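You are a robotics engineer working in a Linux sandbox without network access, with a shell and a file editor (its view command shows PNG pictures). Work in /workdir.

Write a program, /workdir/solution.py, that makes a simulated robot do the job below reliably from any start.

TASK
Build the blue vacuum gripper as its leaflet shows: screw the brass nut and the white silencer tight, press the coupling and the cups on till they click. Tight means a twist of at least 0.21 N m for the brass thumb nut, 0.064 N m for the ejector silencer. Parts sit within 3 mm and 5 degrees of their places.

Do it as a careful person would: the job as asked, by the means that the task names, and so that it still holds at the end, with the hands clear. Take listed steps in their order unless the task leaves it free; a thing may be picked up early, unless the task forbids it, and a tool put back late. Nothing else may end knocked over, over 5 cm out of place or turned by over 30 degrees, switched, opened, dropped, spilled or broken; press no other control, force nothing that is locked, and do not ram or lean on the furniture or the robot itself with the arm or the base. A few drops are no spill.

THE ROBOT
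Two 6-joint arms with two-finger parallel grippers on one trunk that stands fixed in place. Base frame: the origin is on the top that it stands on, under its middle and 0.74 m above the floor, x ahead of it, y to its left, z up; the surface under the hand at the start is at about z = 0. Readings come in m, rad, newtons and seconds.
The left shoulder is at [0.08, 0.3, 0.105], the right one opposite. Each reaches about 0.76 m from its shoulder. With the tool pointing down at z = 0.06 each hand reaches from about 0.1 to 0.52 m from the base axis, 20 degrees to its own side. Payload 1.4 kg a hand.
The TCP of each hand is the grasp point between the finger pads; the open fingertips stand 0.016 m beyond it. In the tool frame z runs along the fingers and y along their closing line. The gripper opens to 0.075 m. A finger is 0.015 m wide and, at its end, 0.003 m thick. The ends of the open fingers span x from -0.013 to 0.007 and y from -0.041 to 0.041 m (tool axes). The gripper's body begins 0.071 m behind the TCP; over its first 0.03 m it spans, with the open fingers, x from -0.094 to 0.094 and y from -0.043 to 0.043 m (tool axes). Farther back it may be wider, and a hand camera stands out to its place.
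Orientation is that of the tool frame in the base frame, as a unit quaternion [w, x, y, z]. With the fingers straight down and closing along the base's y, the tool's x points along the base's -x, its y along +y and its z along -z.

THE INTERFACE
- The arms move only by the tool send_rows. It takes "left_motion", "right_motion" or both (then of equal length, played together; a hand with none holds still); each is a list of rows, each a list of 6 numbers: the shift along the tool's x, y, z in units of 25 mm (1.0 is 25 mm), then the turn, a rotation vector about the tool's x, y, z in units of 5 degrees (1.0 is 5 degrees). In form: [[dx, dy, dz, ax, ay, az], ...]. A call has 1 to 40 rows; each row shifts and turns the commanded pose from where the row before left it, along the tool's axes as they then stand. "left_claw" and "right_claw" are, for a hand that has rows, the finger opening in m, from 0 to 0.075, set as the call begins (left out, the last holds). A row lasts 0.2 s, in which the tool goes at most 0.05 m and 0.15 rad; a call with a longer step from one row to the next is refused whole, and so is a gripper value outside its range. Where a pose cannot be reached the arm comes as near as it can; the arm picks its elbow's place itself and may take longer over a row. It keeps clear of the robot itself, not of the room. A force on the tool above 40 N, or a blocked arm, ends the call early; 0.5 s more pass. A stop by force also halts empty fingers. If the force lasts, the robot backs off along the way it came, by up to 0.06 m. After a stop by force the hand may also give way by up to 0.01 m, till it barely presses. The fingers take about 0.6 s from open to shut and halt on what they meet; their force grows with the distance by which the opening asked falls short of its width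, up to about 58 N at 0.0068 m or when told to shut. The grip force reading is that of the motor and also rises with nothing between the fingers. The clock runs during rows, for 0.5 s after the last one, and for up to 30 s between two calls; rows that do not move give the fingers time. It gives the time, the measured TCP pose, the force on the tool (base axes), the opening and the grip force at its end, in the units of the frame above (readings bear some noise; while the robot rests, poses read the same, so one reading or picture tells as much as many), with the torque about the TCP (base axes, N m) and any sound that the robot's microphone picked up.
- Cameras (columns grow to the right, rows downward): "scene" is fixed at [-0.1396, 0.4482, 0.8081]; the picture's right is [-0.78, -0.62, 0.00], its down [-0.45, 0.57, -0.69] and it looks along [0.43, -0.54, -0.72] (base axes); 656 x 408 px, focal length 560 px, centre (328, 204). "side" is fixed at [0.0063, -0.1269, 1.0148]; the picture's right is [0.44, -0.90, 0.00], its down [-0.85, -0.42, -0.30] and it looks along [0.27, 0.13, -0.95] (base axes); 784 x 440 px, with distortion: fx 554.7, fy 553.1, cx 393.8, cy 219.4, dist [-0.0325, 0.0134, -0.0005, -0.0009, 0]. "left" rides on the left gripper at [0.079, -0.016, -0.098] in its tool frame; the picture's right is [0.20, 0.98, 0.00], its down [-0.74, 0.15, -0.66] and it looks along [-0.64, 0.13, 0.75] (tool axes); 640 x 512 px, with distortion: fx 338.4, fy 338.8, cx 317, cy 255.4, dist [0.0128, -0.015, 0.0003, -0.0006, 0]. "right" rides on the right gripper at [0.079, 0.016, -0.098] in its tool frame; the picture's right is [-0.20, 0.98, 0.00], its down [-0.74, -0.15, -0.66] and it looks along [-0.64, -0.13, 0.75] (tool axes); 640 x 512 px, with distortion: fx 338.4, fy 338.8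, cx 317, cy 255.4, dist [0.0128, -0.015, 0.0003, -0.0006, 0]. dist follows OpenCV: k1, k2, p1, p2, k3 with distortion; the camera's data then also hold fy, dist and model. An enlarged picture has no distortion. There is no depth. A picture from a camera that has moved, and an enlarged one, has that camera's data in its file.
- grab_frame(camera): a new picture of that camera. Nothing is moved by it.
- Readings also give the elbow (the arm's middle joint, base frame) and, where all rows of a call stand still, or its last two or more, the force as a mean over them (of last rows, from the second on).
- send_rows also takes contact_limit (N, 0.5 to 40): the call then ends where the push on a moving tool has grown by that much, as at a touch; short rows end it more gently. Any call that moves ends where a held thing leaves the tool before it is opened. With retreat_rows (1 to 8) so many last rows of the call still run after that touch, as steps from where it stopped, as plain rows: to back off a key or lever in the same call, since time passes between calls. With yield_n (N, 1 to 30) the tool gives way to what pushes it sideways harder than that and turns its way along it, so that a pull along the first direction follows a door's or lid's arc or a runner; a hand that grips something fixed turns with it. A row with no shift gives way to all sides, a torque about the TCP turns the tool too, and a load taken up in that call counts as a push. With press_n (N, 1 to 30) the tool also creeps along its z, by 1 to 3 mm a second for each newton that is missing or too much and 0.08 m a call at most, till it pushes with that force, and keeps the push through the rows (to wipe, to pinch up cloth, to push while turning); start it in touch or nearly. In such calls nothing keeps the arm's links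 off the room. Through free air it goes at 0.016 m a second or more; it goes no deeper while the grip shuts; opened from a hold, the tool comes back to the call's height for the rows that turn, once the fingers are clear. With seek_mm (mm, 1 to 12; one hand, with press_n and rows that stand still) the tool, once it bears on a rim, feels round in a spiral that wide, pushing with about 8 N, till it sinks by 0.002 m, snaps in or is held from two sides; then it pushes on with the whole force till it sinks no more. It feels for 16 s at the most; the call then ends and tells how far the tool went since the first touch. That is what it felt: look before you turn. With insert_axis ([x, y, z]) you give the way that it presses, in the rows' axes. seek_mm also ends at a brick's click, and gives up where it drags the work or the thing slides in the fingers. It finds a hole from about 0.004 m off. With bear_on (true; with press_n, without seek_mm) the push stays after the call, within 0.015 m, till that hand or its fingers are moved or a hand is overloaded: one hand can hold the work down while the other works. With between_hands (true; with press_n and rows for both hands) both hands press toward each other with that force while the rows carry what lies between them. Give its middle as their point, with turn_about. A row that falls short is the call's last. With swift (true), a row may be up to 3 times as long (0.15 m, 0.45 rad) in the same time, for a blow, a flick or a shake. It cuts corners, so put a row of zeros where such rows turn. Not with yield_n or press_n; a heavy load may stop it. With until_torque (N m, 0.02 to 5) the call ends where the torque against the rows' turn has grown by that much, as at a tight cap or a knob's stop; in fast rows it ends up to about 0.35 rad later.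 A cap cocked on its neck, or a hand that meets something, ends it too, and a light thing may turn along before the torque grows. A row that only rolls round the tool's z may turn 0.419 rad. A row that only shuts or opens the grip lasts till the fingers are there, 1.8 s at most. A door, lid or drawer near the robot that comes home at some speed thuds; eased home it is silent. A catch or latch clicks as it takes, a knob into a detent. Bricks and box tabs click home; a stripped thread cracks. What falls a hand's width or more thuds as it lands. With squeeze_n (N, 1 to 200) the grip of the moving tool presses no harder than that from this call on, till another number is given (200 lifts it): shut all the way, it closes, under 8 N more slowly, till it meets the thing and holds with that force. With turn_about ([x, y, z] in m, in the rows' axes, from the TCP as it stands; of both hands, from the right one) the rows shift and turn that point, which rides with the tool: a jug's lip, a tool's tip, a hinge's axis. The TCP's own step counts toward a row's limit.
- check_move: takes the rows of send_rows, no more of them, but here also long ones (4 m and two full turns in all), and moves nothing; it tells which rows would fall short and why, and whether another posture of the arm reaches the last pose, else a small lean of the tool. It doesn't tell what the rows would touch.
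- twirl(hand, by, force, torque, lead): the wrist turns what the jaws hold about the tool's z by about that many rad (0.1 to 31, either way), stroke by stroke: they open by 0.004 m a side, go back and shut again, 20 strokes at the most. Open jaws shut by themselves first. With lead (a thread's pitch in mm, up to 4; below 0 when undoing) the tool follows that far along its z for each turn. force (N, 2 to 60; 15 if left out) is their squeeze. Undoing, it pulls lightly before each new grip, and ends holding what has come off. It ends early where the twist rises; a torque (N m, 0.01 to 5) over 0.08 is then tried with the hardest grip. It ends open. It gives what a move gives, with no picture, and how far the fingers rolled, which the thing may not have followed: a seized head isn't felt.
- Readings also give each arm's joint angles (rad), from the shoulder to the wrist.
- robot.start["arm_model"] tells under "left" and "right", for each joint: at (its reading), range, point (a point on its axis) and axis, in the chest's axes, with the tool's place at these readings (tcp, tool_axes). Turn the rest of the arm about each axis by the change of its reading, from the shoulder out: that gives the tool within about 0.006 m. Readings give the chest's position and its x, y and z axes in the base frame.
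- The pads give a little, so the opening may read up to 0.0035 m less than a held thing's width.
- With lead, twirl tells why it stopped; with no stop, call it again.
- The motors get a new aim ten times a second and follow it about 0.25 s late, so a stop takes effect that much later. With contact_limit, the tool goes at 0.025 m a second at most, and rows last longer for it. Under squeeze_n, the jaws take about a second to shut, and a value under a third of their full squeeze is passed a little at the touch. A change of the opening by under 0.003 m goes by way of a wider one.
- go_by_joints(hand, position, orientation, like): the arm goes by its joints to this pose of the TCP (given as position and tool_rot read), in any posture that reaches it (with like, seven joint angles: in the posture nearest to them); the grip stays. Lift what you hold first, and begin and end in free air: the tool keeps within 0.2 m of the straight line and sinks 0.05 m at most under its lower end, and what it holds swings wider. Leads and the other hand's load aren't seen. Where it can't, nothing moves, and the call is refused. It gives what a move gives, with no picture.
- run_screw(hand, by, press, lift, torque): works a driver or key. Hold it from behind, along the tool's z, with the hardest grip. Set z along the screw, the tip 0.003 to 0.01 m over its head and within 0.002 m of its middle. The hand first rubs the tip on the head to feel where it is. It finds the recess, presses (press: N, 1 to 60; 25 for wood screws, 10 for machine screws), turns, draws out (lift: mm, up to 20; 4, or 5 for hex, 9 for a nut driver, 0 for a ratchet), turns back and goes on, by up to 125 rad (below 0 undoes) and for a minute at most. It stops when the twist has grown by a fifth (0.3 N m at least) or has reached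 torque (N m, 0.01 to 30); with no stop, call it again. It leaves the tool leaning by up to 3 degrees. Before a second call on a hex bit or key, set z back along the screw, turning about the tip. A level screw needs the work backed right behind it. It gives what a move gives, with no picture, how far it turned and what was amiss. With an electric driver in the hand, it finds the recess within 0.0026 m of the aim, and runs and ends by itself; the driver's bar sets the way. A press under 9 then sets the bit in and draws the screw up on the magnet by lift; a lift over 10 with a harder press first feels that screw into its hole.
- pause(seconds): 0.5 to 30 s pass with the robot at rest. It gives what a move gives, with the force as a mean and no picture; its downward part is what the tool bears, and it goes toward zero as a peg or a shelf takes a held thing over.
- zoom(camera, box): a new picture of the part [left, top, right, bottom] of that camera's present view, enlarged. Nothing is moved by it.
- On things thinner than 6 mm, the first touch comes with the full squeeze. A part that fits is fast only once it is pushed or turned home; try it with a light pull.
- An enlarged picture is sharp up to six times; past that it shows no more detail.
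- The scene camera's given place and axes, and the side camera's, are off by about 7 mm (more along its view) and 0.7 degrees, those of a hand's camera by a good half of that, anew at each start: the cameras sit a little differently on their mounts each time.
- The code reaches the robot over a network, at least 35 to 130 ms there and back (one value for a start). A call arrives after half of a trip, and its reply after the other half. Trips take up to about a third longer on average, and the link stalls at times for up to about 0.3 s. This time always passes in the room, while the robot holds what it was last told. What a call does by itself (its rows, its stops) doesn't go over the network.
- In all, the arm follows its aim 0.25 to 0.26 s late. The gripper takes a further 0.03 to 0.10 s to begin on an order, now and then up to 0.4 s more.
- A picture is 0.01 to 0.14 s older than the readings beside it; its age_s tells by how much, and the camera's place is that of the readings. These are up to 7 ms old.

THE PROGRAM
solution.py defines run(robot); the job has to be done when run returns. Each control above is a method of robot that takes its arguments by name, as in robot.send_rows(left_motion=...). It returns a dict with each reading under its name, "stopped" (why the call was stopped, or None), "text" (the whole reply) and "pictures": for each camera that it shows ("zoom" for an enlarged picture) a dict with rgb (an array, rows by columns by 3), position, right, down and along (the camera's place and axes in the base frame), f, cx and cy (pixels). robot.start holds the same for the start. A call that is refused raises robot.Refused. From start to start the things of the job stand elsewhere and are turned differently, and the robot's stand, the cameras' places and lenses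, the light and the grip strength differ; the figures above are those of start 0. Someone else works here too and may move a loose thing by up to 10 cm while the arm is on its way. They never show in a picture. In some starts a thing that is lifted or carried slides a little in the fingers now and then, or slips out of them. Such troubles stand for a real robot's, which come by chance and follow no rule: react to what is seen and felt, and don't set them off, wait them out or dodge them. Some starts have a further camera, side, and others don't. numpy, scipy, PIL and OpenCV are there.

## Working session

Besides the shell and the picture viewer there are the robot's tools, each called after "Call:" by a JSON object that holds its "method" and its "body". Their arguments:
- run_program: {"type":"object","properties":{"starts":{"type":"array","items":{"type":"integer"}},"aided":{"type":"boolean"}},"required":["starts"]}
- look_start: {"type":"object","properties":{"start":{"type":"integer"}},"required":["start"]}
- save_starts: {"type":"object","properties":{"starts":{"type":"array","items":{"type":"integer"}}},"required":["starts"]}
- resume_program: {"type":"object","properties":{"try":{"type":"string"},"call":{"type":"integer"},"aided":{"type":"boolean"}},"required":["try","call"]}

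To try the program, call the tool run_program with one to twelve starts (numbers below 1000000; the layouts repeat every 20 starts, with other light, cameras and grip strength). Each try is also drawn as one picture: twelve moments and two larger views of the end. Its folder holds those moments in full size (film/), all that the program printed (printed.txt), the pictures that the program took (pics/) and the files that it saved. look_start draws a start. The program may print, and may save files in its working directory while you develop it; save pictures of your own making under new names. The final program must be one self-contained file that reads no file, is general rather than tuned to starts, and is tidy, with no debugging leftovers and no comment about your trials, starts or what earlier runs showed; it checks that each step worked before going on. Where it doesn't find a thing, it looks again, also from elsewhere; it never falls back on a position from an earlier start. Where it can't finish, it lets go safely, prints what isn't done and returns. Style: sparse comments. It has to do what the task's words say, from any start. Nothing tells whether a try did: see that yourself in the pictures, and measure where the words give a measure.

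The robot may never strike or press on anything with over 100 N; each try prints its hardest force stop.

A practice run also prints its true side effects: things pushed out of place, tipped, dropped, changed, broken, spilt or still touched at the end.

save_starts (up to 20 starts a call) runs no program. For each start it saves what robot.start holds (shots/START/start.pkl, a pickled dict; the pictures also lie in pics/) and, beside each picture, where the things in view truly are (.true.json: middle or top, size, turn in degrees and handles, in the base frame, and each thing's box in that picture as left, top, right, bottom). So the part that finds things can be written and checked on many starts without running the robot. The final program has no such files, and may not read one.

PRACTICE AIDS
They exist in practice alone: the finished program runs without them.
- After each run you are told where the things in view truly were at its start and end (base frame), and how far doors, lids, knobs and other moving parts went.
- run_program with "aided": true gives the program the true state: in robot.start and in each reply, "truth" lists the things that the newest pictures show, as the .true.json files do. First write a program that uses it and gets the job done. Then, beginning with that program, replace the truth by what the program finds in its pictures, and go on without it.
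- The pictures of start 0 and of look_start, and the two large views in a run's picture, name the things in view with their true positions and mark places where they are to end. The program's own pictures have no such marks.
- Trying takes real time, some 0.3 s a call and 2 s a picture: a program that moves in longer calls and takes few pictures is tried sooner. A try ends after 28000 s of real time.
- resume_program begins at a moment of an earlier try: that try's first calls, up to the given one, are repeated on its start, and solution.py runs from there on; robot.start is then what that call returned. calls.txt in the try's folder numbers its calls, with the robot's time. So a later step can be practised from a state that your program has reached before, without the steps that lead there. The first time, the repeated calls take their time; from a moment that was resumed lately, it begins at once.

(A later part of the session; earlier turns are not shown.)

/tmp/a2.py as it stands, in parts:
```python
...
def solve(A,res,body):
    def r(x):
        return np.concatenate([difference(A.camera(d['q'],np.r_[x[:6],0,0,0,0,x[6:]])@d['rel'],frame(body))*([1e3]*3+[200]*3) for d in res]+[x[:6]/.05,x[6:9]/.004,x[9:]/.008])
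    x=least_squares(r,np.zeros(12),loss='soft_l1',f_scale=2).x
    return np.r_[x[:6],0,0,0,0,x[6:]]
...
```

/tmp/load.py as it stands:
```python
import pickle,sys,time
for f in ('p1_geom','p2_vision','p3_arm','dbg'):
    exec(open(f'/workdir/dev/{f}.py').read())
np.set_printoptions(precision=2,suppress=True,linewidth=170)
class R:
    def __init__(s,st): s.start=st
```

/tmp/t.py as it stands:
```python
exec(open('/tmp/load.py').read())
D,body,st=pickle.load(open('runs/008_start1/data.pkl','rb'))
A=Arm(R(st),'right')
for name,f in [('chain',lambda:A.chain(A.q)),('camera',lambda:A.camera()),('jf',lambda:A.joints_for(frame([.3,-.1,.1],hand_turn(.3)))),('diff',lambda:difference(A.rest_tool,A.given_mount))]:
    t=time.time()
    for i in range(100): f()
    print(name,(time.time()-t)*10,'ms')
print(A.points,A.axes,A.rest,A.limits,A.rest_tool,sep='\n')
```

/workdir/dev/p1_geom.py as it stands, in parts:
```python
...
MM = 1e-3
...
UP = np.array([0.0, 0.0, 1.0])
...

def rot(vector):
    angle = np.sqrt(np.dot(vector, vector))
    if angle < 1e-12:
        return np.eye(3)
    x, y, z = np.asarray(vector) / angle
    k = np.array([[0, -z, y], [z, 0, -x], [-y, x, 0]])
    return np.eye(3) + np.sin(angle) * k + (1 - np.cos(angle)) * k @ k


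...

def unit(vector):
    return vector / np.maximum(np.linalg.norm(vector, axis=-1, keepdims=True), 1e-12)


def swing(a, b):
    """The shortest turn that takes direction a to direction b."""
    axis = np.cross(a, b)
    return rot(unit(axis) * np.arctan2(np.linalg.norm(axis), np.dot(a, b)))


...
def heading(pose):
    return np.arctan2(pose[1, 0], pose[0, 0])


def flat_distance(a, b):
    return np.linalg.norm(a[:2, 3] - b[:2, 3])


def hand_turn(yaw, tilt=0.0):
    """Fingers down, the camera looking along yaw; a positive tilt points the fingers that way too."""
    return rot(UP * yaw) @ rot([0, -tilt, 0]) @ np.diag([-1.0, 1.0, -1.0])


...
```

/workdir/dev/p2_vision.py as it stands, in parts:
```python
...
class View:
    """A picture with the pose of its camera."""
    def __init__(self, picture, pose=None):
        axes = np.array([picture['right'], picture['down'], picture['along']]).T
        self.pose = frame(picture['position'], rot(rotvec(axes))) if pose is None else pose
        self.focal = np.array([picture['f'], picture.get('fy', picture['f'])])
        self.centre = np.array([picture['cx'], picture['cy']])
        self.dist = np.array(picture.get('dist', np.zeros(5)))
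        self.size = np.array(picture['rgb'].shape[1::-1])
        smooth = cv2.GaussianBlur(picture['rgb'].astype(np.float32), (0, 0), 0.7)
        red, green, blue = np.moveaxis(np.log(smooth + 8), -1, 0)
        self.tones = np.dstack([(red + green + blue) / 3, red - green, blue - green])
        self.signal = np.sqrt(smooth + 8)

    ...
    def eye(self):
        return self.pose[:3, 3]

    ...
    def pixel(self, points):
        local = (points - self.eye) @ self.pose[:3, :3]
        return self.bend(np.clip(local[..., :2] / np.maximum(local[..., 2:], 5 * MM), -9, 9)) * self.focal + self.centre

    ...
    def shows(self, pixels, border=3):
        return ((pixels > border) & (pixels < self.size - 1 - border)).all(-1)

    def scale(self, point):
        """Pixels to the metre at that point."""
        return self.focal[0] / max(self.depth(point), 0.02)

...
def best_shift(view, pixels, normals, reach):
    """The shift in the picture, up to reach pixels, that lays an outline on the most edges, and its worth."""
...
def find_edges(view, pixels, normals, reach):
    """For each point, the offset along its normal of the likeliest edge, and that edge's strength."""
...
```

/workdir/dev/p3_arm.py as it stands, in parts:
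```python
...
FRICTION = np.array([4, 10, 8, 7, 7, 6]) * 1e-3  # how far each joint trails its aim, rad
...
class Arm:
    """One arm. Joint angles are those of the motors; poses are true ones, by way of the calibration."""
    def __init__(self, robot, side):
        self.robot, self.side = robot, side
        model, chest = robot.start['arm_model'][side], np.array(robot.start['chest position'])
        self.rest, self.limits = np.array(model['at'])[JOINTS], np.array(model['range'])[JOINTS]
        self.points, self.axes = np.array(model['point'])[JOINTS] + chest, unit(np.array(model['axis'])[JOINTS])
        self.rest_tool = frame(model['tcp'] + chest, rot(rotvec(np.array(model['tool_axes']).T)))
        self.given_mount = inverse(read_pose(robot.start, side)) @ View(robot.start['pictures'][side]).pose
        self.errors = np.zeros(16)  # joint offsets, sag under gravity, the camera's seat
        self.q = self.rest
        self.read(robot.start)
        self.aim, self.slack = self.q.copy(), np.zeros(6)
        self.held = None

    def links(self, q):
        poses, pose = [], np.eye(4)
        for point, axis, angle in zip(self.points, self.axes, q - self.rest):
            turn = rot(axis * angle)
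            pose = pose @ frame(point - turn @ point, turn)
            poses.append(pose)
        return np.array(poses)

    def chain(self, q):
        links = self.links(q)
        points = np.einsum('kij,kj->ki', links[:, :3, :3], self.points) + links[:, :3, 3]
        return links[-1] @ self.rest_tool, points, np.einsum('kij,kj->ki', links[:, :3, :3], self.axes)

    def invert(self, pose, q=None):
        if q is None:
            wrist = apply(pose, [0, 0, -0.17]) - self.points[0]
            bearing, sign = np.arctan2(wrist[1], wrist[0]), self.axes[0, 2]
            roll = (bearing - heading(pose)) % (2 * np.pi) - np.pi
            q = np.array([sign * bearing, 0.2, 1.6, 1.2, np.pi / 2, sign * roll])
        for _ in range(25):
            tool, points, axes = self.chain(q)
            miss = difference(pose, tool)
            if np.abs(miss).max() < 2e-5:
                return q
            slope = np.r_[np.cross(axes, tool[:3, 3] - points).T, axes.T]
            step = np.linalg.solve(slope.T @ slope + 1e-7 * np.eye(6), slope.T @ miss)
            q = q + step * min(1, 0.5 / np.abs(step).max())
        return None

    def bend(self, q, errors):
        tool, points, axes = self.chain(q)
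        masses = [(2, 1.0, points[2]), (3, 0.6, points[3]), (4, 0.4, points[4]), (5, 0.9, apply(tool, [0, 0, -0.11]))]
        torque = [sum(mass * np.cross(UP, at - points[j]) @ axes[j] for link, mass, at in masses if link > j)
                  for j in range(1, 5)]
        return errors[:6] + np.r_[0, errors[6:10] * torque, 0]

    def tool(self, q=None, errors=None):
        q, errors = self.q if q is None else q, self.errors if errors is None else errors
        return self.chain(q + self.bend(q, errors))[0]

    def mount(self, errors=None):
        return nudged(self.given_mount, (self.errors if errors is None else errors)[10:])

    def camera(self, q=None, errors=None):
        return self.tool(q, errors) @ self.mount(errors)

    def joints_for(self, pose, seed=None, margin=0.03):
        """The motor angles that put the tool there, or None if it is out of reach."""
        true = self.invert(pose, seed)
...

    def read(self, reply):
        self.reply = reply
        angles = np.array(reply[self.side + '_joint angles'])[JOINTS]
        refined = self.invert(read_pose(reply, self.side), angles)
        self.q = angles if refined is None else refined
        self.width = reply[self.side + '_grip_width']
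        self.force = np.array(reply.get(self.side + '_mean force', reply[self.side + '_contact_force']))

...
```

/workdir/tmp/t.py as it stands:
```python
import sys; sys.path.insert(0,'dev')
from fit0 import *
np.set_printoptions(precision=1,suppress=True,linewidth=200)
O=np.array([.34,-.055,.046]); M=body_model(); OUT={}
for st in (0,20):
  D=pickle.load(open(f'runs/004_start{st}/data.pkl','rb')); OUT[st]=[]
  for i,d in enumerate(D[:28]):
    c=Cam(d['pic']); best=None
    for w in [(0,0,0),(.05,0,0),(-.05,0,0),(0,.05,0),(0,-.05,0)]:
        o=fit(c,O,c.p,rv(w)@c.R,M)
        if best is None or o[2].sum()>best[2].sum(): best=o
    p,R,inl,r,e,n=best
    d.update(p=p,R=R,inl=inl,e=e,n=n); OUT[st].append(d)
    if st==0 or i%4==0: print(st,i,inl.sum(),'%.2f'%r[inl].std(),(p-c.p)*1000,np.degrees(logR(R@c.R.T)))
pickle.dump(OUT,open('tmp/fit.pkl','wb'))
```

```bash
cd /workdir && python - <<'E'
s=open('dev/p1_geom.py').read()
a=s.index('def rot(vector)'); b=s.index('def unit(vector)')
s=s[:a]+'''SKEW = np.cross(np.eye(3), np.eye(3)[:, None]).reshape(3, 9)


def norm(vector):
    return np.sqrt(np.square(vector).sum(-1))


def skew(vector):
    return (vector @ SKEW).reshape(np.shape(vector)[:-1] + (3, 3))


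def cross(a, b):
    return (skew(a) @ np.asarray(b)[..., None])[..., 0]


def rot(vector):
    angle = np.maximum(norm(vector), 1e-9)[..., None, None]
    k = skew(vector) / angle
    return np.eye(3) + np.sin(angle) * k + (1 - np.cos(angle)) * k @ k


def rotvec(turn):
    sine = turn.reshape(turn.shape[:-2] + (9,)) @ SKEW.T / 2
    size = np.maximum(norm(sine), 1e-12)
    return sine * (np.arctan2(size, (np.trace(turn, axis1=-2, axis2=-1) - 1) / 2) / size)[..., None]


def squared(axes):
    """The turn nearest to three rounded axes."""
    u, _, v = np.linalg.svd(np.array(axes).T)
    return u @ v


def frame(position=(0, 0, 0), turn=np.eye(3)):
    pose = np.zeros(np.broadcast_shapes(np.shape(position)[:-1], turn.shape[:-2]) + (4, 4))
    pose[..., :3, :3], pose[..., :3, 3], pose[..., 3, 3] = turn, position, 1
    return pose


def inverse(pose):
    turn = pose[..., :3, :3].swapaxes(-1, -2)
    return frame(-(turn @ pose[..., :3, 3:])[..., 0], turn)


def apply(pose, points):
    """One pose on points of any shape, or a stack of poses on a point or on a list of points."""
    points = np.asarray(points, float)
    origin = pose[..., None, :3, 3] if pose.ndim > 2 and points.ndim > 1 else pose[..., :3, 3]
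    return points @ pose[..., :3, :3].swapaxes(-1, -2) + origin


def nudged(pose, step):
    """The pose shifted by step[:3] and turned about its origin by step[3:], in base axes."""
    return frame(pose[..., :3, 3] + step[..., :3], rot(step[..., 3:]) @ pose[..., :3, :3])


def shifted(pose, shift):
    return frame(pose[..., :3, 3] + shift, pose[..., :3, :3])


def difference(pose, origin):
    turn = pose[..., :3, :3] @ origin[..., :3, :3].swapaxes(-1, -2)
    return np.concatenate([pose[..., :3, 3] - origin[..., :3, 3], rotvec(turn)], -1)


'''+s[b:]
s=s.replace("return vector / np.maximum(np.linalg.norm(vector, axis=-1, keepdims=True), 1e-12)","return vector / np.maximum(norm(vector), 1e-12)[..., None]")
s=s.replace("""    axis = np.cross(a, b)
    return rot(unit(axis) * np.arctan2(np.linalg.norm(axis), np.dot(a, b)))""","""    axis = cross(a, b)
    return rot(unit(axis) * np.arctan2(norm(axis), np.dot(a, b)))""")
s=s.replace("return np.arctan2(pose[1, 0], pose[0, 0])","return np.arctan2(pose[..., 1, 0], pose[..., 0, 0])")
s=s.replace("return np.linalg.norm(a[:2, 3] - b[:2, 3])","return norm(a[..., :2, 3] - b[..., :2, 3])")
s=s.replace("return rot(UP * yaw) @ rot([0, -tilt, 0]) @ np.diag([-1.0, 1.0, -1.0])","return rot(np.multiply.outer(yaw, UP)) @ rot(np.multiply.outer(tilt, [0, -1.0, 0])) @ np.diag([-1.0, 1.0, -1.0])")
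open('dev/p1_geom.py','w').write(s)

s=open('dev/p2_vision.py').read()
s=s.replace("""        axes = np.array([picture['right'], picture['down'], picture['along']]).T
        self.pose = frame(picture['position'], rot(rotvec(axes))) if pose is None else pose""","""        axes = [picture['right'], picture['down'], picture['along']]
        self.pose = frame(picture['position'], squared(axes)) if pose is None else pose""")
open('dev/p2_vision.py','w').write(s)

s=open('dev/p3_arm.py').read()
s=s.replace("rot(rotvec(np.array(model['tool_axes']).T))","squared(model['tool_axes'])")
a=s.index('    def links(self, q)'); b=s.index('    def read(self, reply)')
s=s[:a]+'''    def chain(self, q):
        """The tool's pose, and each link's turn and each joint's point and axis, for any stack of angles."""
        turns = rot(self.axes * (q - self.rest)[..., None])
        for k in range(1, 6):
            turns[..., k, :, :] = turns[..., k - 1, :, :] @ turns[..., k, :, :]
        spans = (turns @ np.diff(np.r_[self.points, [self.rest_tool[:3, 3]]], axis=0)[..., None])[..., 0]
        ends = self.points[0] + np.cumsum(spans, -2)
        tool = frame(ends[..., 5, :], turns[..., 5, :, :] @ self.rest_tool[:3, :3])
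        return tool, ends - spans, (turns @ self.axes[..., None])[..., 0]

    def invert(self, pose, q=None):
        """The angles for a pose or a stack of poses; NaN where there are none."""
        if q is None:
            wrist = apply(pose, [0, 0, -0.17]) - self.points[0]
            bearing = np.arctan2(wrist[..., 1], wrist[..., 0])
            roll = (bearing - heading(pose)) % (2 * np.pi) - np.pi
            q = np.stack(np.broadcast_arrays(bearing, 0.2, 1.6, 1.2, np.pi / 2, roll), -1)
        for _ in range(16):
            tool, points, axes = self.chain(q)
            miss = difference(pose, tool)
            found = np.abs(miss).max(-1) < 2e-5
            if found.all():
                break
            slope = np.concatenate([cross(axes, tool[..., None, :3, 3] - points), axes], -1)
            step = np.linalg.solve(slope @ slope.swapaxes(-1, -2) + 1e-7 * np.eye(6), slope @ miss[..., None])[..., 0]
            q = q + step / np.maximum(1, 2 * np.abs(step).max(-1, keepdims=True))
        return np.where(found[..., None], q, np.nan)

    def bend(self, q, errors):
        tool, points, axes = self.chain(q)
        masses = np.concatenate([points[..., 2:5, :], apply(tool, [0, 0, -0.11])[..., None, :]], -2)
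        levers = np.einsum('...jk,...jmk->...jm', cross(axes, UP), masses[..., None, :, :] - points[..., None, :])
        sag = (levers[..., 1:5, :] * np.triu(np.tile([1.0, 0.6, 0.4, 0.9], (4, 1)))).sum(-1) * errors[..., 6:10]
        return errors[..., :6] + np.pad(sag, [(0, 0)] * (sag.ndim - 1) + [(1, 1)])

    def tool(self, q=None, errors=None):
        q, errors = self.q if q is None else q, self.errors if errors is None else errors
        return self.chain(q + self.bend(q, errors))[0]

    def mount(self, errors=None):
        return nudged(self.given_mount, (self.errors if errors is None else errors)[..., 10:16])

    def camera(self, q=None, errors=None):
        return self.tool(q, errors) @ self.mount(errors)

    def joints_for(self, pose, seed=None, margin=0.03):
        """The motor angles that put the tool there; NaN where it is out of reach."""
        true = self.invert(pose, seed)
        q = true - self.bend(true - self.bend(true, self.errors), self.errors)
        within = (q > self.limits[:, 0] + margin) & (q < self.limits[:, 1] - margin)
        return np.where(within.all(-1, keepdims=True), q, np.nan)

'''+s[b:]
open('dev/p3_arm.py','w').write(s)
E
cat > /tmp/a3.py <<'E'
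exec(open('/tmp/load.py').read())
from scipy.optimize import least_squares
out={**pickle.load(open('/tmp/bodyfits1.pkl','rb')),**pickle.load(open('/tmp/bodyfits7.pkl','rb'))}
def run(use_sag,use_back,use_body,show):
  tot=[]
  for (n,h),(res,body,st) in out.items():
    A=Arm(R(st),h)
    Q=np.array([d['q'] for d in res]); S=np.array([d['slack'] for d in res])/FRICTION; REL=np.array([d['rel'] for d in res])
    def raw(x):
        e=x[:16].copy()
        if not use_sag: e[6:10]=0
        B=nudged(frame(body),np.r_[x[22:25]*use_body,0,0,0])
        return difference(A.camera(Q+use_back*x[16:22]*S,e)@REL,B)
    W=np.array([np.linalg.cholesky(np.linalg.inv(np.linalg.inv(d['info'])*2+np.diag(np.r_[[.3e-3]*3,[.002]*3]**2))).T for d in res])
    sig=np.r_[[.05]*6,[.2]*4,[.004]*3,[.008]*3,[.005]*6,[.002]*3]
    def r(x): return np.r_[(W@raw(x)[...,None]).ravel(),x/sig]
    s=least_squares(r,np.zeros(25),x_scale=sig,max_nfev=10); x=s.x
    e=raw(x); rms=np.sqrt((e**2).mean(0))*([1e3]*3+[57.3]*3); tot.append(rms)
    if show: print(n,h[0],'off',np.degrees(x[:6]),'sag',x[6:10]*1e3,'mt',x[10:13]*1e3,np.degrees(x[13:16]),'bk',x[16:22]*1e3 if use_back else '','B',x[22:]*1e3,'rms',rms)
  print(use_sag,use_back,use_body,np.mean(tot,0),flush=True)
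np.set_printoptions(precision=1,linewidth=220)
run(1,0,1,1)
np.set_printoptions(precision=2,linewidth=220)
run(0,0,0,0);run(0,0,1,0);run(1,0,0,0);run(1,0,1,0);run(1,1,1,0)
E
python /tmp/t.py | head -4; timeout 300 python /tmp/a3.py
```

```text
chain 0.10496377944946289 ms
camera 0.4279613494873047 ms
jf 1.6891908645629883 ms
diff 0.026576519012451172 ms
1 r off [ 0.6 -0.7 -0.8  0.2  1.5 -3. ] sag [11.9 40.7 99.  65.4] mt [-0.2 -4.1  0.6] [0.5 0.  0. ] bk  B [-2.2 -2.4 -1.1] rms [0.5 0.6 0.7 0.3 0.4 0.1]
1 l off [ 0.  -1.6  1.8  0.1  1.   1.8] sag [ 15.8 -28.4 148.1 292.9] mt [-3.3  1.5  4.1] [-0.2  0.6 -0.1] bk  B [-2.6  1.4  0.2] rms [0.9 0.5 0.7 0.2 0.5 0.2]
2 r off [ 0.7 -0.7 -0.7 -1.2  1.8 -3.9] sag [13.6 14.7 72.5 65.1] mt [5.9 0.2 1.1] [ 0.2 -0.3 -0.1] bk  B [ 5.8 -4.9 -0.5] rms [0.5 0.7 0.6 0.3 0.3 0.2]
2 l off [ 0.1 -1.3  2.5  1.2  0.4  0.4] sag [ 12.5 -58.8 182.5 244.2] mt [ 9.7 -1.9  1.6] [-0.2  0.1  0. ] bk  B [-8.4  2.1  0.7] rms [0.9 0.7 0.7 0.2 0.4 0.2]
6 r off [-0.4 -0.1 -1.4  2.1 -2.1  4.6] sag [  9.8  29.4 152.6 203.6] mt [ 2.8 -3.7 -2.9] [0.  0.4 0.2] bk  B [-6.9  6.6  0.7] rms [0.6 0.5 0.6 0.3 0.5 0.1]
6 l off [-0.8 -0.1 -1.4 -0.7 -2.2 -1.3] sag [  9.9  53.4   9.6 140.7] mt [-0.6  1.3 -2.9] [-0.6 -0.2 -0. ] bk  B [1.6 0.1 0.1] rms [0.8 0.6 0.6 0.2 0.5 0.2]
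7 r off [ 0.2 -0.4  1.8 -2.5  0.3 -2.1] sag [ 11.6 -53.8 141.6 124.8] mt [-3.9  1.  -0.9] [-0.   0.  -0.1] bk  B [ 8.9 -2.  -1.6] rms [0.5 0.5 0.6 0.3 0.5 0.2]
7 l off [ 0.1 -1.2 -1.9  2.9 -0.1  3.4] sag [ 17.4  81.4 -11.  184.1] mt [ 4.8 -3.6 -4.8] [-0.6  0.3 -0. ] bk  B [-12.5  -1.2   1.2] rms [0.7 0.4 0.7 0.2 0.5 0.1]
8 r off [ 0.1 -0.6  0.7  4.3  0.3  1.8] sag [  4.1   4.1 150.  333.3] mt [-0.1  1.7  4.9] [-0.2  0.3 -0. ] bk  B [-20.3   1.3   0.3] rms [0.6 0.5 0.5 0.2 0.3 0.1]
8 l off [ 0.7 -1.5 -3.2  0.1  1.6  2.3] sag [ 20.7 110.4 -87.9 135.6] mt [ 6.6 -5.  -6.8] [0.  0.4 0.1] bk  B [-0.8  2.1  2.7] rms [0.6 0.8 0.9 0.2 0.4 0.1]
9 r off [ 0.2 -0.7 -1.6  1.2 -0.   3.5] sag [ 12.9  37.5 118.7  90.6] mt [-5.  -0.5  2.3] [0.3 0.1 0.1] bk  B [-1.9  2.7  1.7] rms [0.5 0.7 0.6 0.3 0.4 0.1]
9 l off [ 0.3 -1.   1.5 -2.6  1.2  2.3] sag [ 12.3 -31.3 102.6 218.8] mt [ 0.2 -2.  -4.6] [-0.4  0.7 -0. ] bk  B [ 8.3  1.3 -0.6] rms [0.9 0.5 0.9 0.4 0.6 0.2]
1 0 1 [0.7 0.6 0.7 0.3 0.5 0.2]
0 0 0 [1.11 1.32 1.18 0.35 0.58 0.32]
0 0 1 [0.74 0.62 0.74 0.29 0.5  0.16]
1 0 0 [1.03 1.23 0.84 0.32 0.5  0.3 ]
1 0 1 [0.67 0.6  0.67 0.27 0.45 0.15]
1 1 1 [0.54 0.52 0.65 0.25 0.43 0.13]
```

```bash
cd /workdir && cat > /tmp/a4.py <<'E'
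exec(open('/tmp/load.py').read())
D,body,st=pickle.load(open('runs/008_start1/data.pkl','rb'))
F=[d for d in D if d['kind']=='finger']
ims=[]
for d in F[:3]:
    im=(255*(d['pic']['rgb'][:,:,::-1]/255.)**.5).astype(np.uint8)
    v=View(d['pic'],d['mount'])
    for s in (-1,1):
        u=v.pixel(np.array([0,s*(d['w']/2+.002),.008])).astype(int)
        c=cv2.resize(im[u[1]-70:u[1]+70,u[0]-60:u[0]+60],None,fx=4,fy=4,interpolation=cv2.INTER_CUBIC)
        ims.append(c)
cv2.imwrite('/tmp/f.png',np.vstack([np.hstack(ims[0::2]),np.hstack(ims[1::2])]))
print(v.focal,v.scale(np.zeros(3)))
E
python /tmp/a4.py
```

```text
[554.2 554.2] 4386.537371281584
```

View /tmp/f.png

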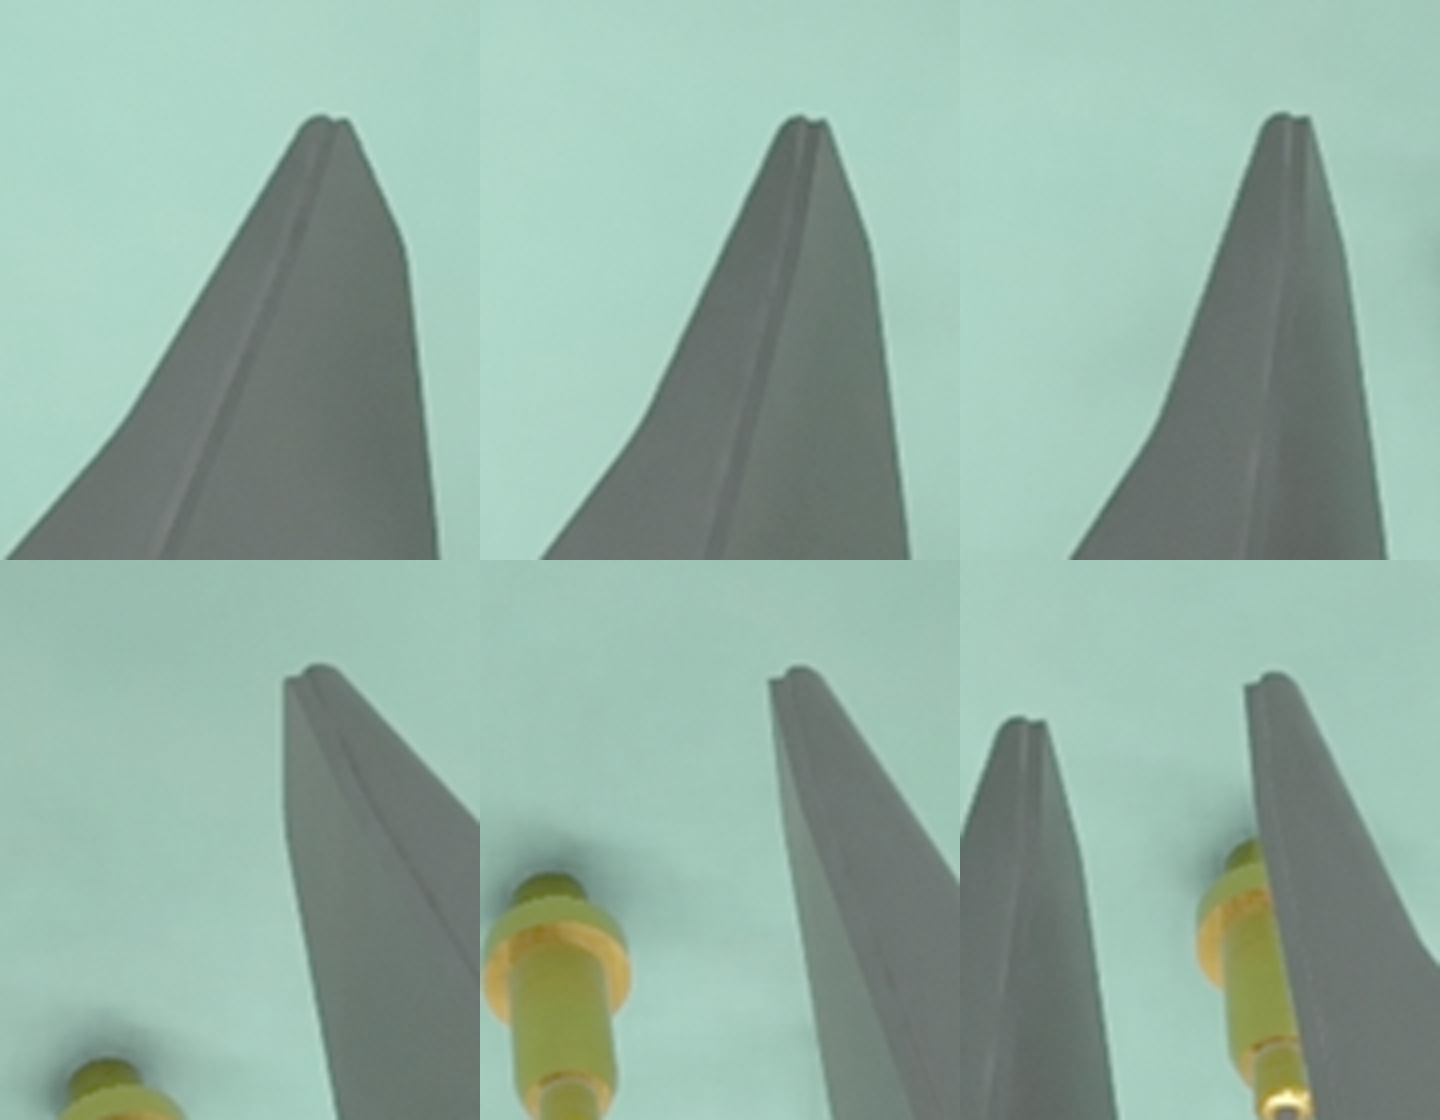

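```bash
cd /workdir && cat > /tmp/a5.py <<'E'
exec(open('/tmp/load.py').read())
from scipy.optimize import least_squares
# silhouette points
DATA=[]
for n in (1,2,6,7,8,9):
    D,body,st=pickle.load(open(f'runs/008_start{n}/data.pkl','rb'))
    for h in ('right','left'):
        V=[]
        for d in [d for d in D if d['kind']=='finger' and d['h']==h][:3]:
            V.append((View(d['pic'],d['mount']),d['w'],d['mount'],d['pic']))
        DATA.append((n,h,V))
def model(p):
    P=np.array([[p[0],p[1],p[2]],[p[3],p[4],p[5]],[p[6],p[7],-35]])
    Q=np.array([[p[8],0,p[9]],[p[10],0,p[11]],[p[12],0,-12],[p[13],0,-12]])
    return P*MM,Q*MM
def edges(p,w,s,eye_y):
    P,Q=model(p); sh=np.array([0,w/2,0]); m=np.array([1,s,1]); P=(P+sh)*m; Q=(Q+sh)*m
    E=[(P[0],P[1],14),(P[1],P[2],14),(P[0]*.8+Q[0]*.2,Q[0]*.8+P[0]*.2,4)]
    if s*eye_y<w/2-.002: E+=[(Q[0],Q[1],8),(Q[1],Q[2],14)]
    elif s*eye_y>w/2+.002: E+=[(Q[0],Q[3],14)]
    pts=[];tan=[]
    for a,b,k in E:
        t=np.linspace(.1,.9,k)[:,None]; pts.append(a+(b-a)*t); tan.append(np.tile(unit(b-a),(k,1)))
    return np.vstack(pts),np.vstack(tan)
p=np.array([7,2.6,16,7,7,-10,7,17,7,16,-8,16,-29,7.])
M=np.zeros((12,6))
def allpts(p,w,ey):
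    a=[edges(p,w,s,ey) for s in (1,-1)]; return np.vstack([x[0] for x in a]),np.vstack([x[1] for x in a])
# coarse
for i,(n,h,V) in enumerate(DATA):
    v,w,mt,pic=V[0]; pts,tan=allpts(p,w,mt[1,3]); pix=v.pixel(pts); nor=unit(v.pixel(pts+tan*1e-4)-pix)[:,::-1]*[-1,1]
    sh,sc=best_shift(v,pix,nor,45); M[i,:3]=-mt[:3,:2]@sh/v.scale(np.zeros(3))
for reach in (22,14,10,6,4,3,2,2):
    obs=[]
    for i,(n,h,V) in enumerate(DATA):
        for v,w,mt,pic in V:
            v.pose=nudged(mt,M[i]); ey=mt[1,3]
            pts,tan=allpts(p,w,ey); pix=v.pixel(pts); nor=unit(v.pixel(pts+tan*1e-4)-pix)[:,::-1]*[-1,1]
            off,stg=find_edges(v,pix,nor,reach)
            obs.append((i,v,w,mt,ey,pix+nor*off[:,None],nor,np.clip(stg/1.5,0,1)*v.shows(pix)))
    def r(x,only=None):
        o=[]
        for i,v,w,mt,ey,seen,nor,wt in obs:
            v.pose=nudged(mt,x[14+6*i:20+6*i]*1e-3)
            o.append(((v.pixel(allpts(x[:14],w,ey)[0])-seen)*nor).sum(1)*wt)
        return np.concatenate(o)
    x=np.r_[p,M.ravel()*1e3]; x0=np.r_[[7,2.6,16,7,7,-10,7,17,7,16,-8,16,-29,7.],np.zeros(72)]
    sig=np.r_[[3]*14,np.tile([4,4,4,6,6,6],12)]; sig[12]=10; sig[4]=sig[7]=sig[5]=8
    idx=np.concatenate([np.full(len(o[5]),o[0]) for o in obs])
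    for it in range(3):
        e=r(x); J=np.zeros((len(e),86))
        for k in range(14): d=x.copy(); d[k]+=1e-3; J[:,k]=(r(d)-e)/1e-3
        for k in range(6):
            d=x.copy(); d[14+k::6]+=1e-3; J[np.arange(len(e)),14+6*idx+k]=(r(d)-e)/1e-3
        s=max(reach/3,.4); W=1/(1+(e/s)**2)**2/(2*s)**2
        x=x-np.linalg.solve(J.T@(W[:,None]*J)+np.diag(1/sig**2),J.T@(W*e)+(x-x0)/sig**2)
    p=x[:14]; M=x[14:].reshape(12,6)*1e-3
    print(reach,np.median(np.abs(r(x))),p)
for (n,h,V),m in zip(DATA,M): print(n,h,m[:3]*1e3,np.degrees(m[3:]))
print(M.mean(0)*1e3,M.std(0)*1e3)
pickle.dump({(n,h):m for (n,h,V),m in zip(DATA,M)},open('/tmp/mounts.pkl','wb'))
ims=[]
for i in (0,3):
  for v,w,mt,pic in DATA[i][2]:
    v.pose=nudged(mt,M[i]); im=(255*(pic['rgb'][:,:,::-1]/255.)**.6).astype(np.uint8).copy()
    for u in v.pixel(allpts(p,w,mt[1,3])[0]): cv2.circle(im,tuple((u*8).round().astype(int).tolist()),8,(0,0,255),-1,16,3)
    ims.append(im[100:400])
cv2.imwrite('/tmp/f.png',np.vstack([np.hstack(ims[:3]),np.hstack(ims[3:])]))
E
timeout 500 python /tmp/a5.py
```

```text
22 0.48503552737234534 [  6.08   2.81  15.82   6.39   7.6  -11.32   6.48  17.4    6.07  15.77  -6.89  14.73 -26.46   5.25]
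14 0.3356185104036909 [  6.16   2.76  16.37   6.38   7.64 -11.5    6.51  17.41   5.8   15.71  -6.33  15.05 -26.6    4.24]
10 0.2893526110249601 [  6.18   2.76  16.44   6.39   7.64 -11.47   6.54  17.4    5.83  15.61  -5.96  15.24 -26.69   3.45]
6 0.24013073222496872 [  6.17   2.77  16.52   6.37   7.66 -11.45   6.53  17.42   5.85  15.57  -5.69  15.33 -26.83   3.  ]
4 0.21877475509883404 [  6.14   2.77  16.54   6.33   7.67 -11.45   6.5   17.42   5.82  15.55  -5.52  15.38 -27.01   3.08]
3 0.20488935864362529 [  6.1    2.77  16.55   6.28   7.68 -11.45   6.46  17.43   5.78  15.55  -5.42  15.41 -27.18   3.35]
2 0.184633777874362 [  6.05   2.77  16.56   6.22   7.67 -11.43   6.41  17.43   5.71  15.57  -5.34  15.46 -27.4    3.82]
2 0.18225987672565813 [  6.01   2.77  16.56   6.18   7.68 -11.44   6.37  17.42   5.67  15.56  -5.33  15.48 -27.49   4.24]
1 right [-0.46 -5.57  0.8 ] [0.07 0.04 0.09]
1 left [-3.32  3.56  4.37] [ 0.05  0.03 -0.21]
2 right [5.33 0.37 2.45] [-0.11 -0.22  0.01]
2 left [ 7.51 -1.32  1.71] [-0.08 -0.07  0.45]
6 right [ 1.94 -4.43 -3.87] [-0.28  0.06  0.07]
6 left [-2.97  1.9   0.34] [-0.32 -0.26  0.12]
7 right [-4.44  0.92  2.4 ] [-0.26  0.02  0.16]
7 left [ 4.33 -4.01 -4.64] [-0.31  0.1  -0.26]
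8 right [0.4  0.38 6.05] [-0.02 -0.2  -0.69]
8 left [ 4.46 -4.66 -6.55] [ 0.33  0.23 -0.1 ]
9 right [-4.87 -0.42  1.58] [-0.02 -0.05  0.14]
9 left [-1.28 -1.06 -3.73] [-0.11  0.4   0.02]
[ 0.55 -1.2   0.08 -1.57  0.11 -0.3 ] [3.97 2.77 3.73 3.17 3.17 4.67]
```

View /tmp/f.png

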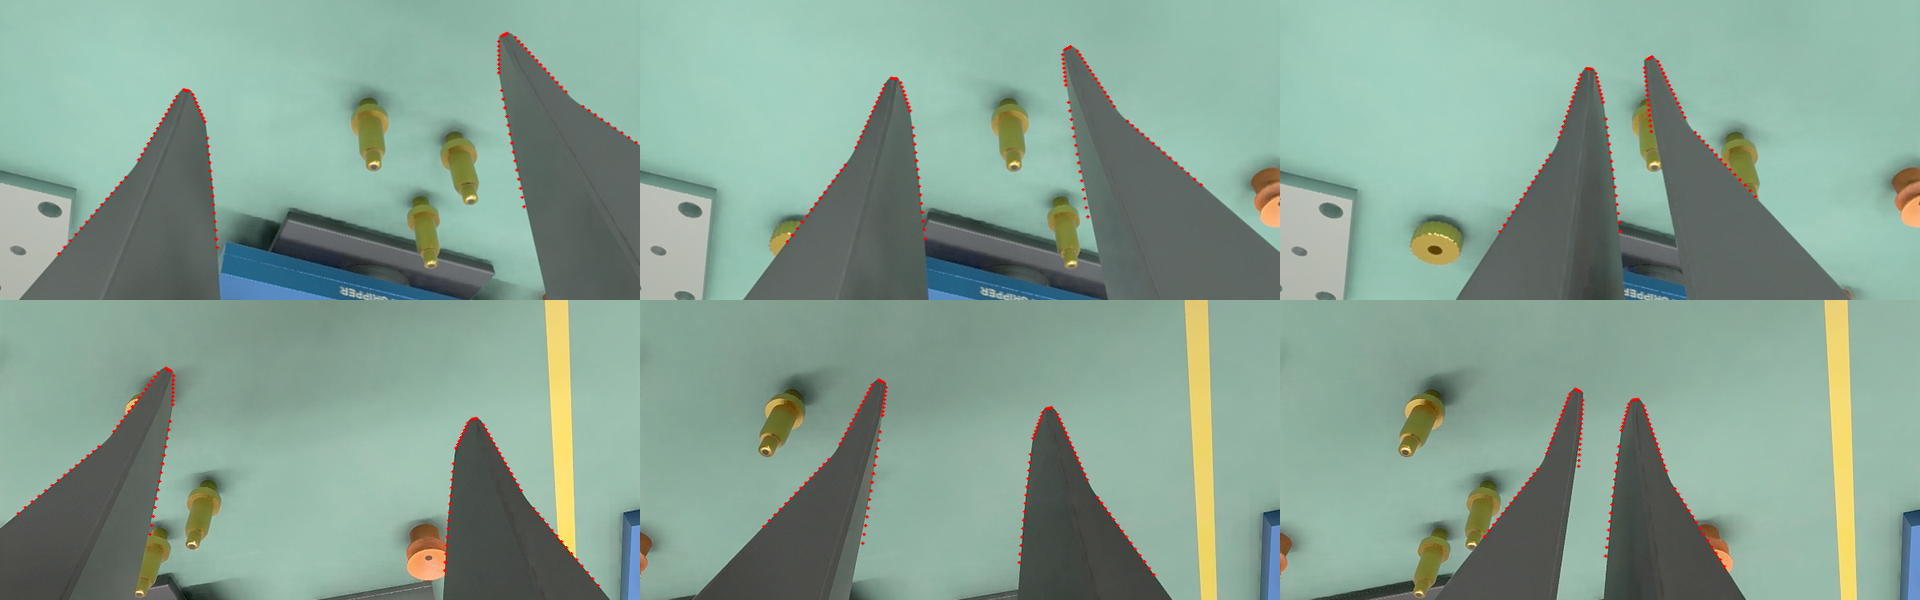

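```bash
cd /workdir && python - <<'E'
s=open('/tmp/a5.py').read()
s=s.replace("Q=np.array([[p[8],0,p[9]],[p[10],0,p[11]],[p[12],0,-12],[p[13],0,-12]])","Q=np.array([[p[8],p[14],p[9]],[p[10],p[14],p[11]],[p[12],p[15],-12],[p[13],p[15],-12]])")
s=s.replace("7,16,-8,16,-29,7.]","5.7,15.6,-5.7,15.6,-29,6,0,.7]").replace("[7,2.6,16,7,7,-10,7,17,","[6,2.8,16.5,6.2,7.7,-11.4,6.4,17.4,")
for a,b in [("x[14+6*i:20+6*i]","x[16+6*i:22+6*i]"),("x[:14]","x[:16]"),("[3]*14","[3]*16"),(",86)",",88)"),("range(14)","range(16)"),("d[14+k::6]","d[16+k::6]"),("14+6*idx","16+6*idx"),("x[14:]","x[16:]"),("(22,14,10,6,4,3,2,2)","(18,10,6,4,3,2,2,2,2)")]:
    assert a in s,a; s=s.replace(a,b)
open('/tmp/a5.py','w').write(s)
E
timeout 500 python /tmp/a5.py | tail -15
cat > /tmp/a6.py <<'E'
exec(open('/tmp/load.py').read())
out={**pickle.load(open('/tmp/bodyfits1.pkl','rb')),**pickle.load(open('/tmp/bodyfits7.pkl','rb'))}
MT=pickle.load(open('/tmp/mounts.pkl','rb'))
groups=dict(off=[.05]*6,sag=[.2]*4,mt=[.0002]*3+[.002]*3,back=[.005]*6,body=[.01]*3,gain=[.02]*6,ecc=[.02]*12,link=[.003]*15,tilt=[.01]*18,btilt=[.01]*3,tool=[.002]*3+[.02]*3)
def run(per,shared,show=()):
    keys=list(out); ns=sum(len(groups[g]) for g in shared); npr=sum(len(groups[g]) for g in per)
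    def split(x,names):
        d={};k=0
        for g in names: d[g]=x[k:k+len(groups[g])]; k+=len(groups[g])
        return d
    sig=np.concatenate([groups[g] for g in shared]+[groups[g] for g in per]*len(keys))
    X=np.zeros(len(sig)); S_=[]
    for key in keys:
        res,body,st=out[key]; A=Arm(R(st),key[1])
        W=np.array([np.linalg.cholesky(np.linalg.inv(np.linalg.inv(d['info'])*2+np.diag(np.r_[[.3e-3]*3,[.002]*3]**2))).T for d in res])
        S_.append((A,A.points.copy(),A.axes.copy(),np.array([d['q'] for d in res]),np.array([d['slack'] for d in res])/FRICTION,np.array([d['rel'] for d in res]),W,body,MT[key]))
    def raw(i,x):
        A,P0,X0,Q,S,REL,W,body,mt=S_[i]; a=split(x[:ns],shared); b=split(x[ns:],per)
        g=lambda k: a.get(k,0)+b.get(k,0)+np.zeros(len(groups[k]))
        A.points=P0+np.r_[g('link').reshape(5,3),[[0,0,0]]]; A.axes=unit(X0+g('tilt').reshape(6,3))
        q=Q+g('back')*S+g('gain')*(Q-A.rest)+g('ecc')[:6]*np.sin(Q-A.rest)+g('ecc')[6:]*(np.cos(Q-A.rest)-1)
        e=np.r_[g('off'),g('sag'),mt+g('mt')]
        return difference(A.tool(q,e)@nudged(np.eye(4),g('tool'))@A.mount(e)@REL,nudged(frame(body),np.r_[g('body'),g('btilt')]))
    for it in range(3):
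        H=np.diag(1/sig**2); gr=X/sig**2; chi=0; E=[]
        for i in range(len(keys)):
            ix=np.r_[np.arange(ns),ns+i*npr+np.arange(npr)]; x=X[ix]; W=S_[i][6]
            f=lambda x:(W@raw(i,x)[...,None]).ravel()
            r0=f(x); J=np.array([(f(x+d*1e-6)-r0)/1e-6 for d in np.eye(len(x))]).T
            H[np.ix_(ix,ix)]+=J.T@J; gr[ix]+=J.T@r0; chi+=r0@r0; E.append(raw(i,x))
        if it<2: X=X-np.linalg.solve(H,gr)
    ev=chi+(X**2/sig**2).sum()+np.linalg.slogdet(H*np.outer(sig,sig))[1]
    print(per,shared,'chi',round(chi),'ev',round(ev),np.sqrt((np.vstack(E)**2).mean(0))*([1e3]*3+[57.3]*3),flush=True)
    for g,v in split(X[:ns],shared).items():
        if show: print('  shared',g,v*1e3)
    for i,key in enumerate(keys):
        if show: b=split(X[ns+i*npr:],per); print('  ',key,*[b[g]*1e3 for g in show])
if __name__=='__main__':
    run(['off','mt'],['sag'])
    for g in ('back','body','gain','ecc','link','tilt','btilt','tool'): run(['off','mt'],['sag',g])
    for g in ('sag','back','body','gain','ecc','link','tilt','btilt','tool'): run(['off','mt',g],['sag'])
E
timeout 400 python /tmp/a6.py
```

```text
2 0.1804181183671857 [  5.58   2.79  16.58   5.8    7.69 -11.5    6.03  17.38   5.24  15.59  -6.43  15.43 -29.69   7.11   0.02   0.56]
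2 0.18108660456407463 [  5.57   2.79  16.58   5.79   7.69 -11.5    6.02  17.38   5.24  15.6   -6.43  15.44 -29.68   7.18   0.02   0.56]
1 right [-0.83 -5.57  0.75] [0.06 0.03 0.09]
1 left [-3.69  3.61  4.31] [ 0.07  0.02 -0.19]
2 right [4.95 0.36 2.36] [-0.13 -0.22  0.01]
2 left [ 7.16 -1.23  1.59] [-0.05 -0.06  0.48]
6 right [ 1.57 -4.46 -3.92] [-0.29  0.06  0.07]
6 left [-3.33  1.95  0.27] [-0.29 -0.27  0.13]
7 right [-4.79  0.82  2.31] [-0.31  0.02  0.13]
7 left [ 3.98 -3.92 -4.73] [-0.27  0.09 -0.23]
8 right [0.04 0.29 5.96] [-0.05 -0.2  -0.72]
8 left [ 4.13 -4.57 -6.66] [ 0.36  0.22 -0.07]
9 right [-5.23 -0.48  1.53] [-0.05 -0.06  0.12]
9 left [-1.64 -1.   -3.81] [-0.08  0.4   0.04]
[ 0.19 -1.18 -0.   -1.49  0.04 -0.22] [3.97 2.75 3.73 3.27 3.13 4.78]
['off', 'mt'] ['sag'] chi 12495 ev 14101 [1.17 1.59 1.55 0.34 0.53 0.36]
['off', 'mt'] ['sag', 'back'] chi 11746 ev 13391 [1.08 1.55 1.54 0.34 0.54 0.36]
['off', 'mt'] ['sag', 'body'] chi 11885 ev 13548 [1.19 1.56 1.52 0.38 0.52 0.38]
['off', 'mt'] ['sag', 'gain'] chi 12340 ev 13973 [1.15 1.57 1.55 0.34 0.53 0.36]
['off', 'mt'] ['sag', 'ecc'] chi 12115 ev 13742 [1.16 1.57 1.54 0.35 0.52 0.36]
['off', 'mt'] ['sag', 'link'] chi 11564 ev 13102 [1.15 1.54 1.47 0.38 0.54 0.38]
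['off', 'mt'] ['sag', 'tilt'] chi 11744 ev 13350 [1.18 1.57 1.48 0.32 0.41 0.37]
['off', 'mt'] ['sag', 'btilt'] chi 11312 ev 12913 [1.14 1.59 1.47 0.3  0.28 0.36]
['off', 'mt'] ['sag', 'tool'] chi 12419 ev 13964 [1.15 1.58 1.55 0.35 0.52 0.36]
['off', 'mt', 'sag'] ['sag'] chi 9207 ev 10794 [1.1  1.53 0.86 0.36 0.52 0.35]
['off', 'mt', 'back'] ['sag'] chi 9735 ev 11511 [1.03 1.4  1.33 0.37 0.52 0.35]
['off', 'mt', 'body'] ['sag'] chi 3781 ev 5128 [0.75 0.64 0.72 0.27 0.49 0.16]
['off', 'mt', 'gain'] ['sag'] chi 7252 ev 8752 [1.04 1.03 0.83 0.38 0.54 0.39]
['off', 'mt', 'ecc'] ['sag'] chi 6636 ev 8338 [1.03 1.05 0.82 0.38 0.53 0.39]
['off', 'mt', 'link'] ['sag'] chi 3452 ev 5052 [0.76 0.59 0.62 0.24 0.44 0.19]
['off', 'mt', 'tilt'] ['sag'] chi 8755 ev 10786 [0.97 1.48 1.34 0.27 0.3  0.3 ]
['off', 'mt', 'btilt'] ['sag'] chi 7569 ev 9131 [1.01 1.29 1.23 0.21 0.29 0.15]
['off', 'mt', 'tool'] ['sag'] chi 11684 ev 12781 [1.14 1.56 1.41 0.39 0.54 0.35]
```

```bash
cd /workdir && cat > /tmp/a7.py <<'E'
exec(open('/tmp/a6.py').read().split("if __name__")[0])
np.set_printoptions(precision=1,linewidth=220)
run(['off','mt','body','btilt'],['sag'],show=['body','btilt'])
np.set_printoptions(precision=2,linewidth=220)
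for g in ('back','link','tilt','gain','tool'): run(['off','mt','body','btilt'],['sag',g])
for g in ('sag','back','link','tilt','gain','tool'): run(['off','mt','body','btilt',g],['sag'])
run(['off','mt','link','btilt'],['sag','back'])
E
timeout 500 python /tmp/a7.py
```

```text
['off', 'mt', 'body', 'btilt'] ['sag'] chi 2262 ev 3647 [0.7 0.6 0.5 0.1 0.2 0.1]
  shared sag [ 10.3  -6.1 107.5  86.9]
   (1, 'right') [-2.6 -2.4 -5.6] [ 4.2 13.8 -0.4]
   (1, 'left') [-4.   0.  -1.1] [-5.3 18.2 -2.3]
   (2, 'right') [ 5.8 -3.8 -6. ] [ 0.6 13.6  2.1]
   (2, 'left') [-9.   0.4 -0.8] [ 0.1 19.   0.2]
   (6, 'right') [-7.6  7.2  1.1] [ 9.2 10.2 -0.4]
   (6, 'left') [ 1.8 -1.6  0.6] [-12.1  12.4  -0.7]
   (7, 'right') [ 9.2 -1.6 -5.6] [ 3.2 19.5  2.2]
   (7, 'left') [-11.   -0.4   0.9] [-1.2 13.4  4.9]
   (8, 'right') [-21.5   0.6   3.8] [ 5.1  2.3 -1.8]
   (8, 'left') [-0.   2.1  0.9] [ 3.4 18.   1.1]
   (9, 'right') [-2.6  3.   0.9] [ 6.6 10.  -0.4]
   (9, 'left') [ 6.7 -1.9 -4.7] [-5.8 23.6 -5.3]
['off', 'mt', 'body', 'btilt'] ['sag', 'back'] chi 1635 ev 3039 [0.59 0.56 0.43 0.13 0.22 0.13]
['off', 'mt', 'body', 'btilt'] ['sag', 'link'] chi 2127 ev 3455 [0.65 0.59 0.47 0.14 0.25 0.14]
['off', 'mt', 'body', 'btilt'] ['sag', 'tilt'] chi 2230 ev 3663 [0.7  0.61 0.51 0.14 0.24 0.14]
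['off', 'mt', 'body', 'btilt'] ['sag', 'gain'] chi 2102 ev 3420 [0.65 0.59 0.49 0.15 0.22 0.13]
['off', 'mt', 'body', 'btilt'] ['sag', 'tool'] chi 2136 ev 3427 [0.66 0.59 0.49 0.14 0.24 0.14]
['off', 'mt', 'body', 'btilt', 'sag'] ['sag'] chi 2107 ev 3715 [0.69 0.6  0.47 0.15 0.23 0.14]
['off', 'mt', 'body', 'btilt', 'back'] ['sag'] chi 1437 ev 3170 [0.55 0.52 0.43 0.13 0.22 0.12]
['off', 'mt', 'body', 'btilt', 'link'] ['sag'] chi 1904 ev 3477 [0.63 0.56 0.43 0.14 0.24 0.15]
['off', 'mt', 'body', 'btilt', 'tilt'] ['sag'] chi 1798 ev 3413 [0.61 0.52 0.49 0.14 0.21 0.13]
['off', 'mt', 'body', 'btilt', 'gain'] ['sag'] chi 1871 ev 3471 [0.62 0.59 0.46 0.15 0.21 0.13]
['off', 'mt', 'body', 'btilt', 'tool'] ['sag'] chi 2025 ev 3429 [0.66 0.57 0.49 0.13 0.23 0.14]
['off', 'mt', 'link', 'btilt'] ['sag', 'back'] chi 1376 ev 3017 [0.53 0.51 0.35 0.13 0.23 0.13]
```

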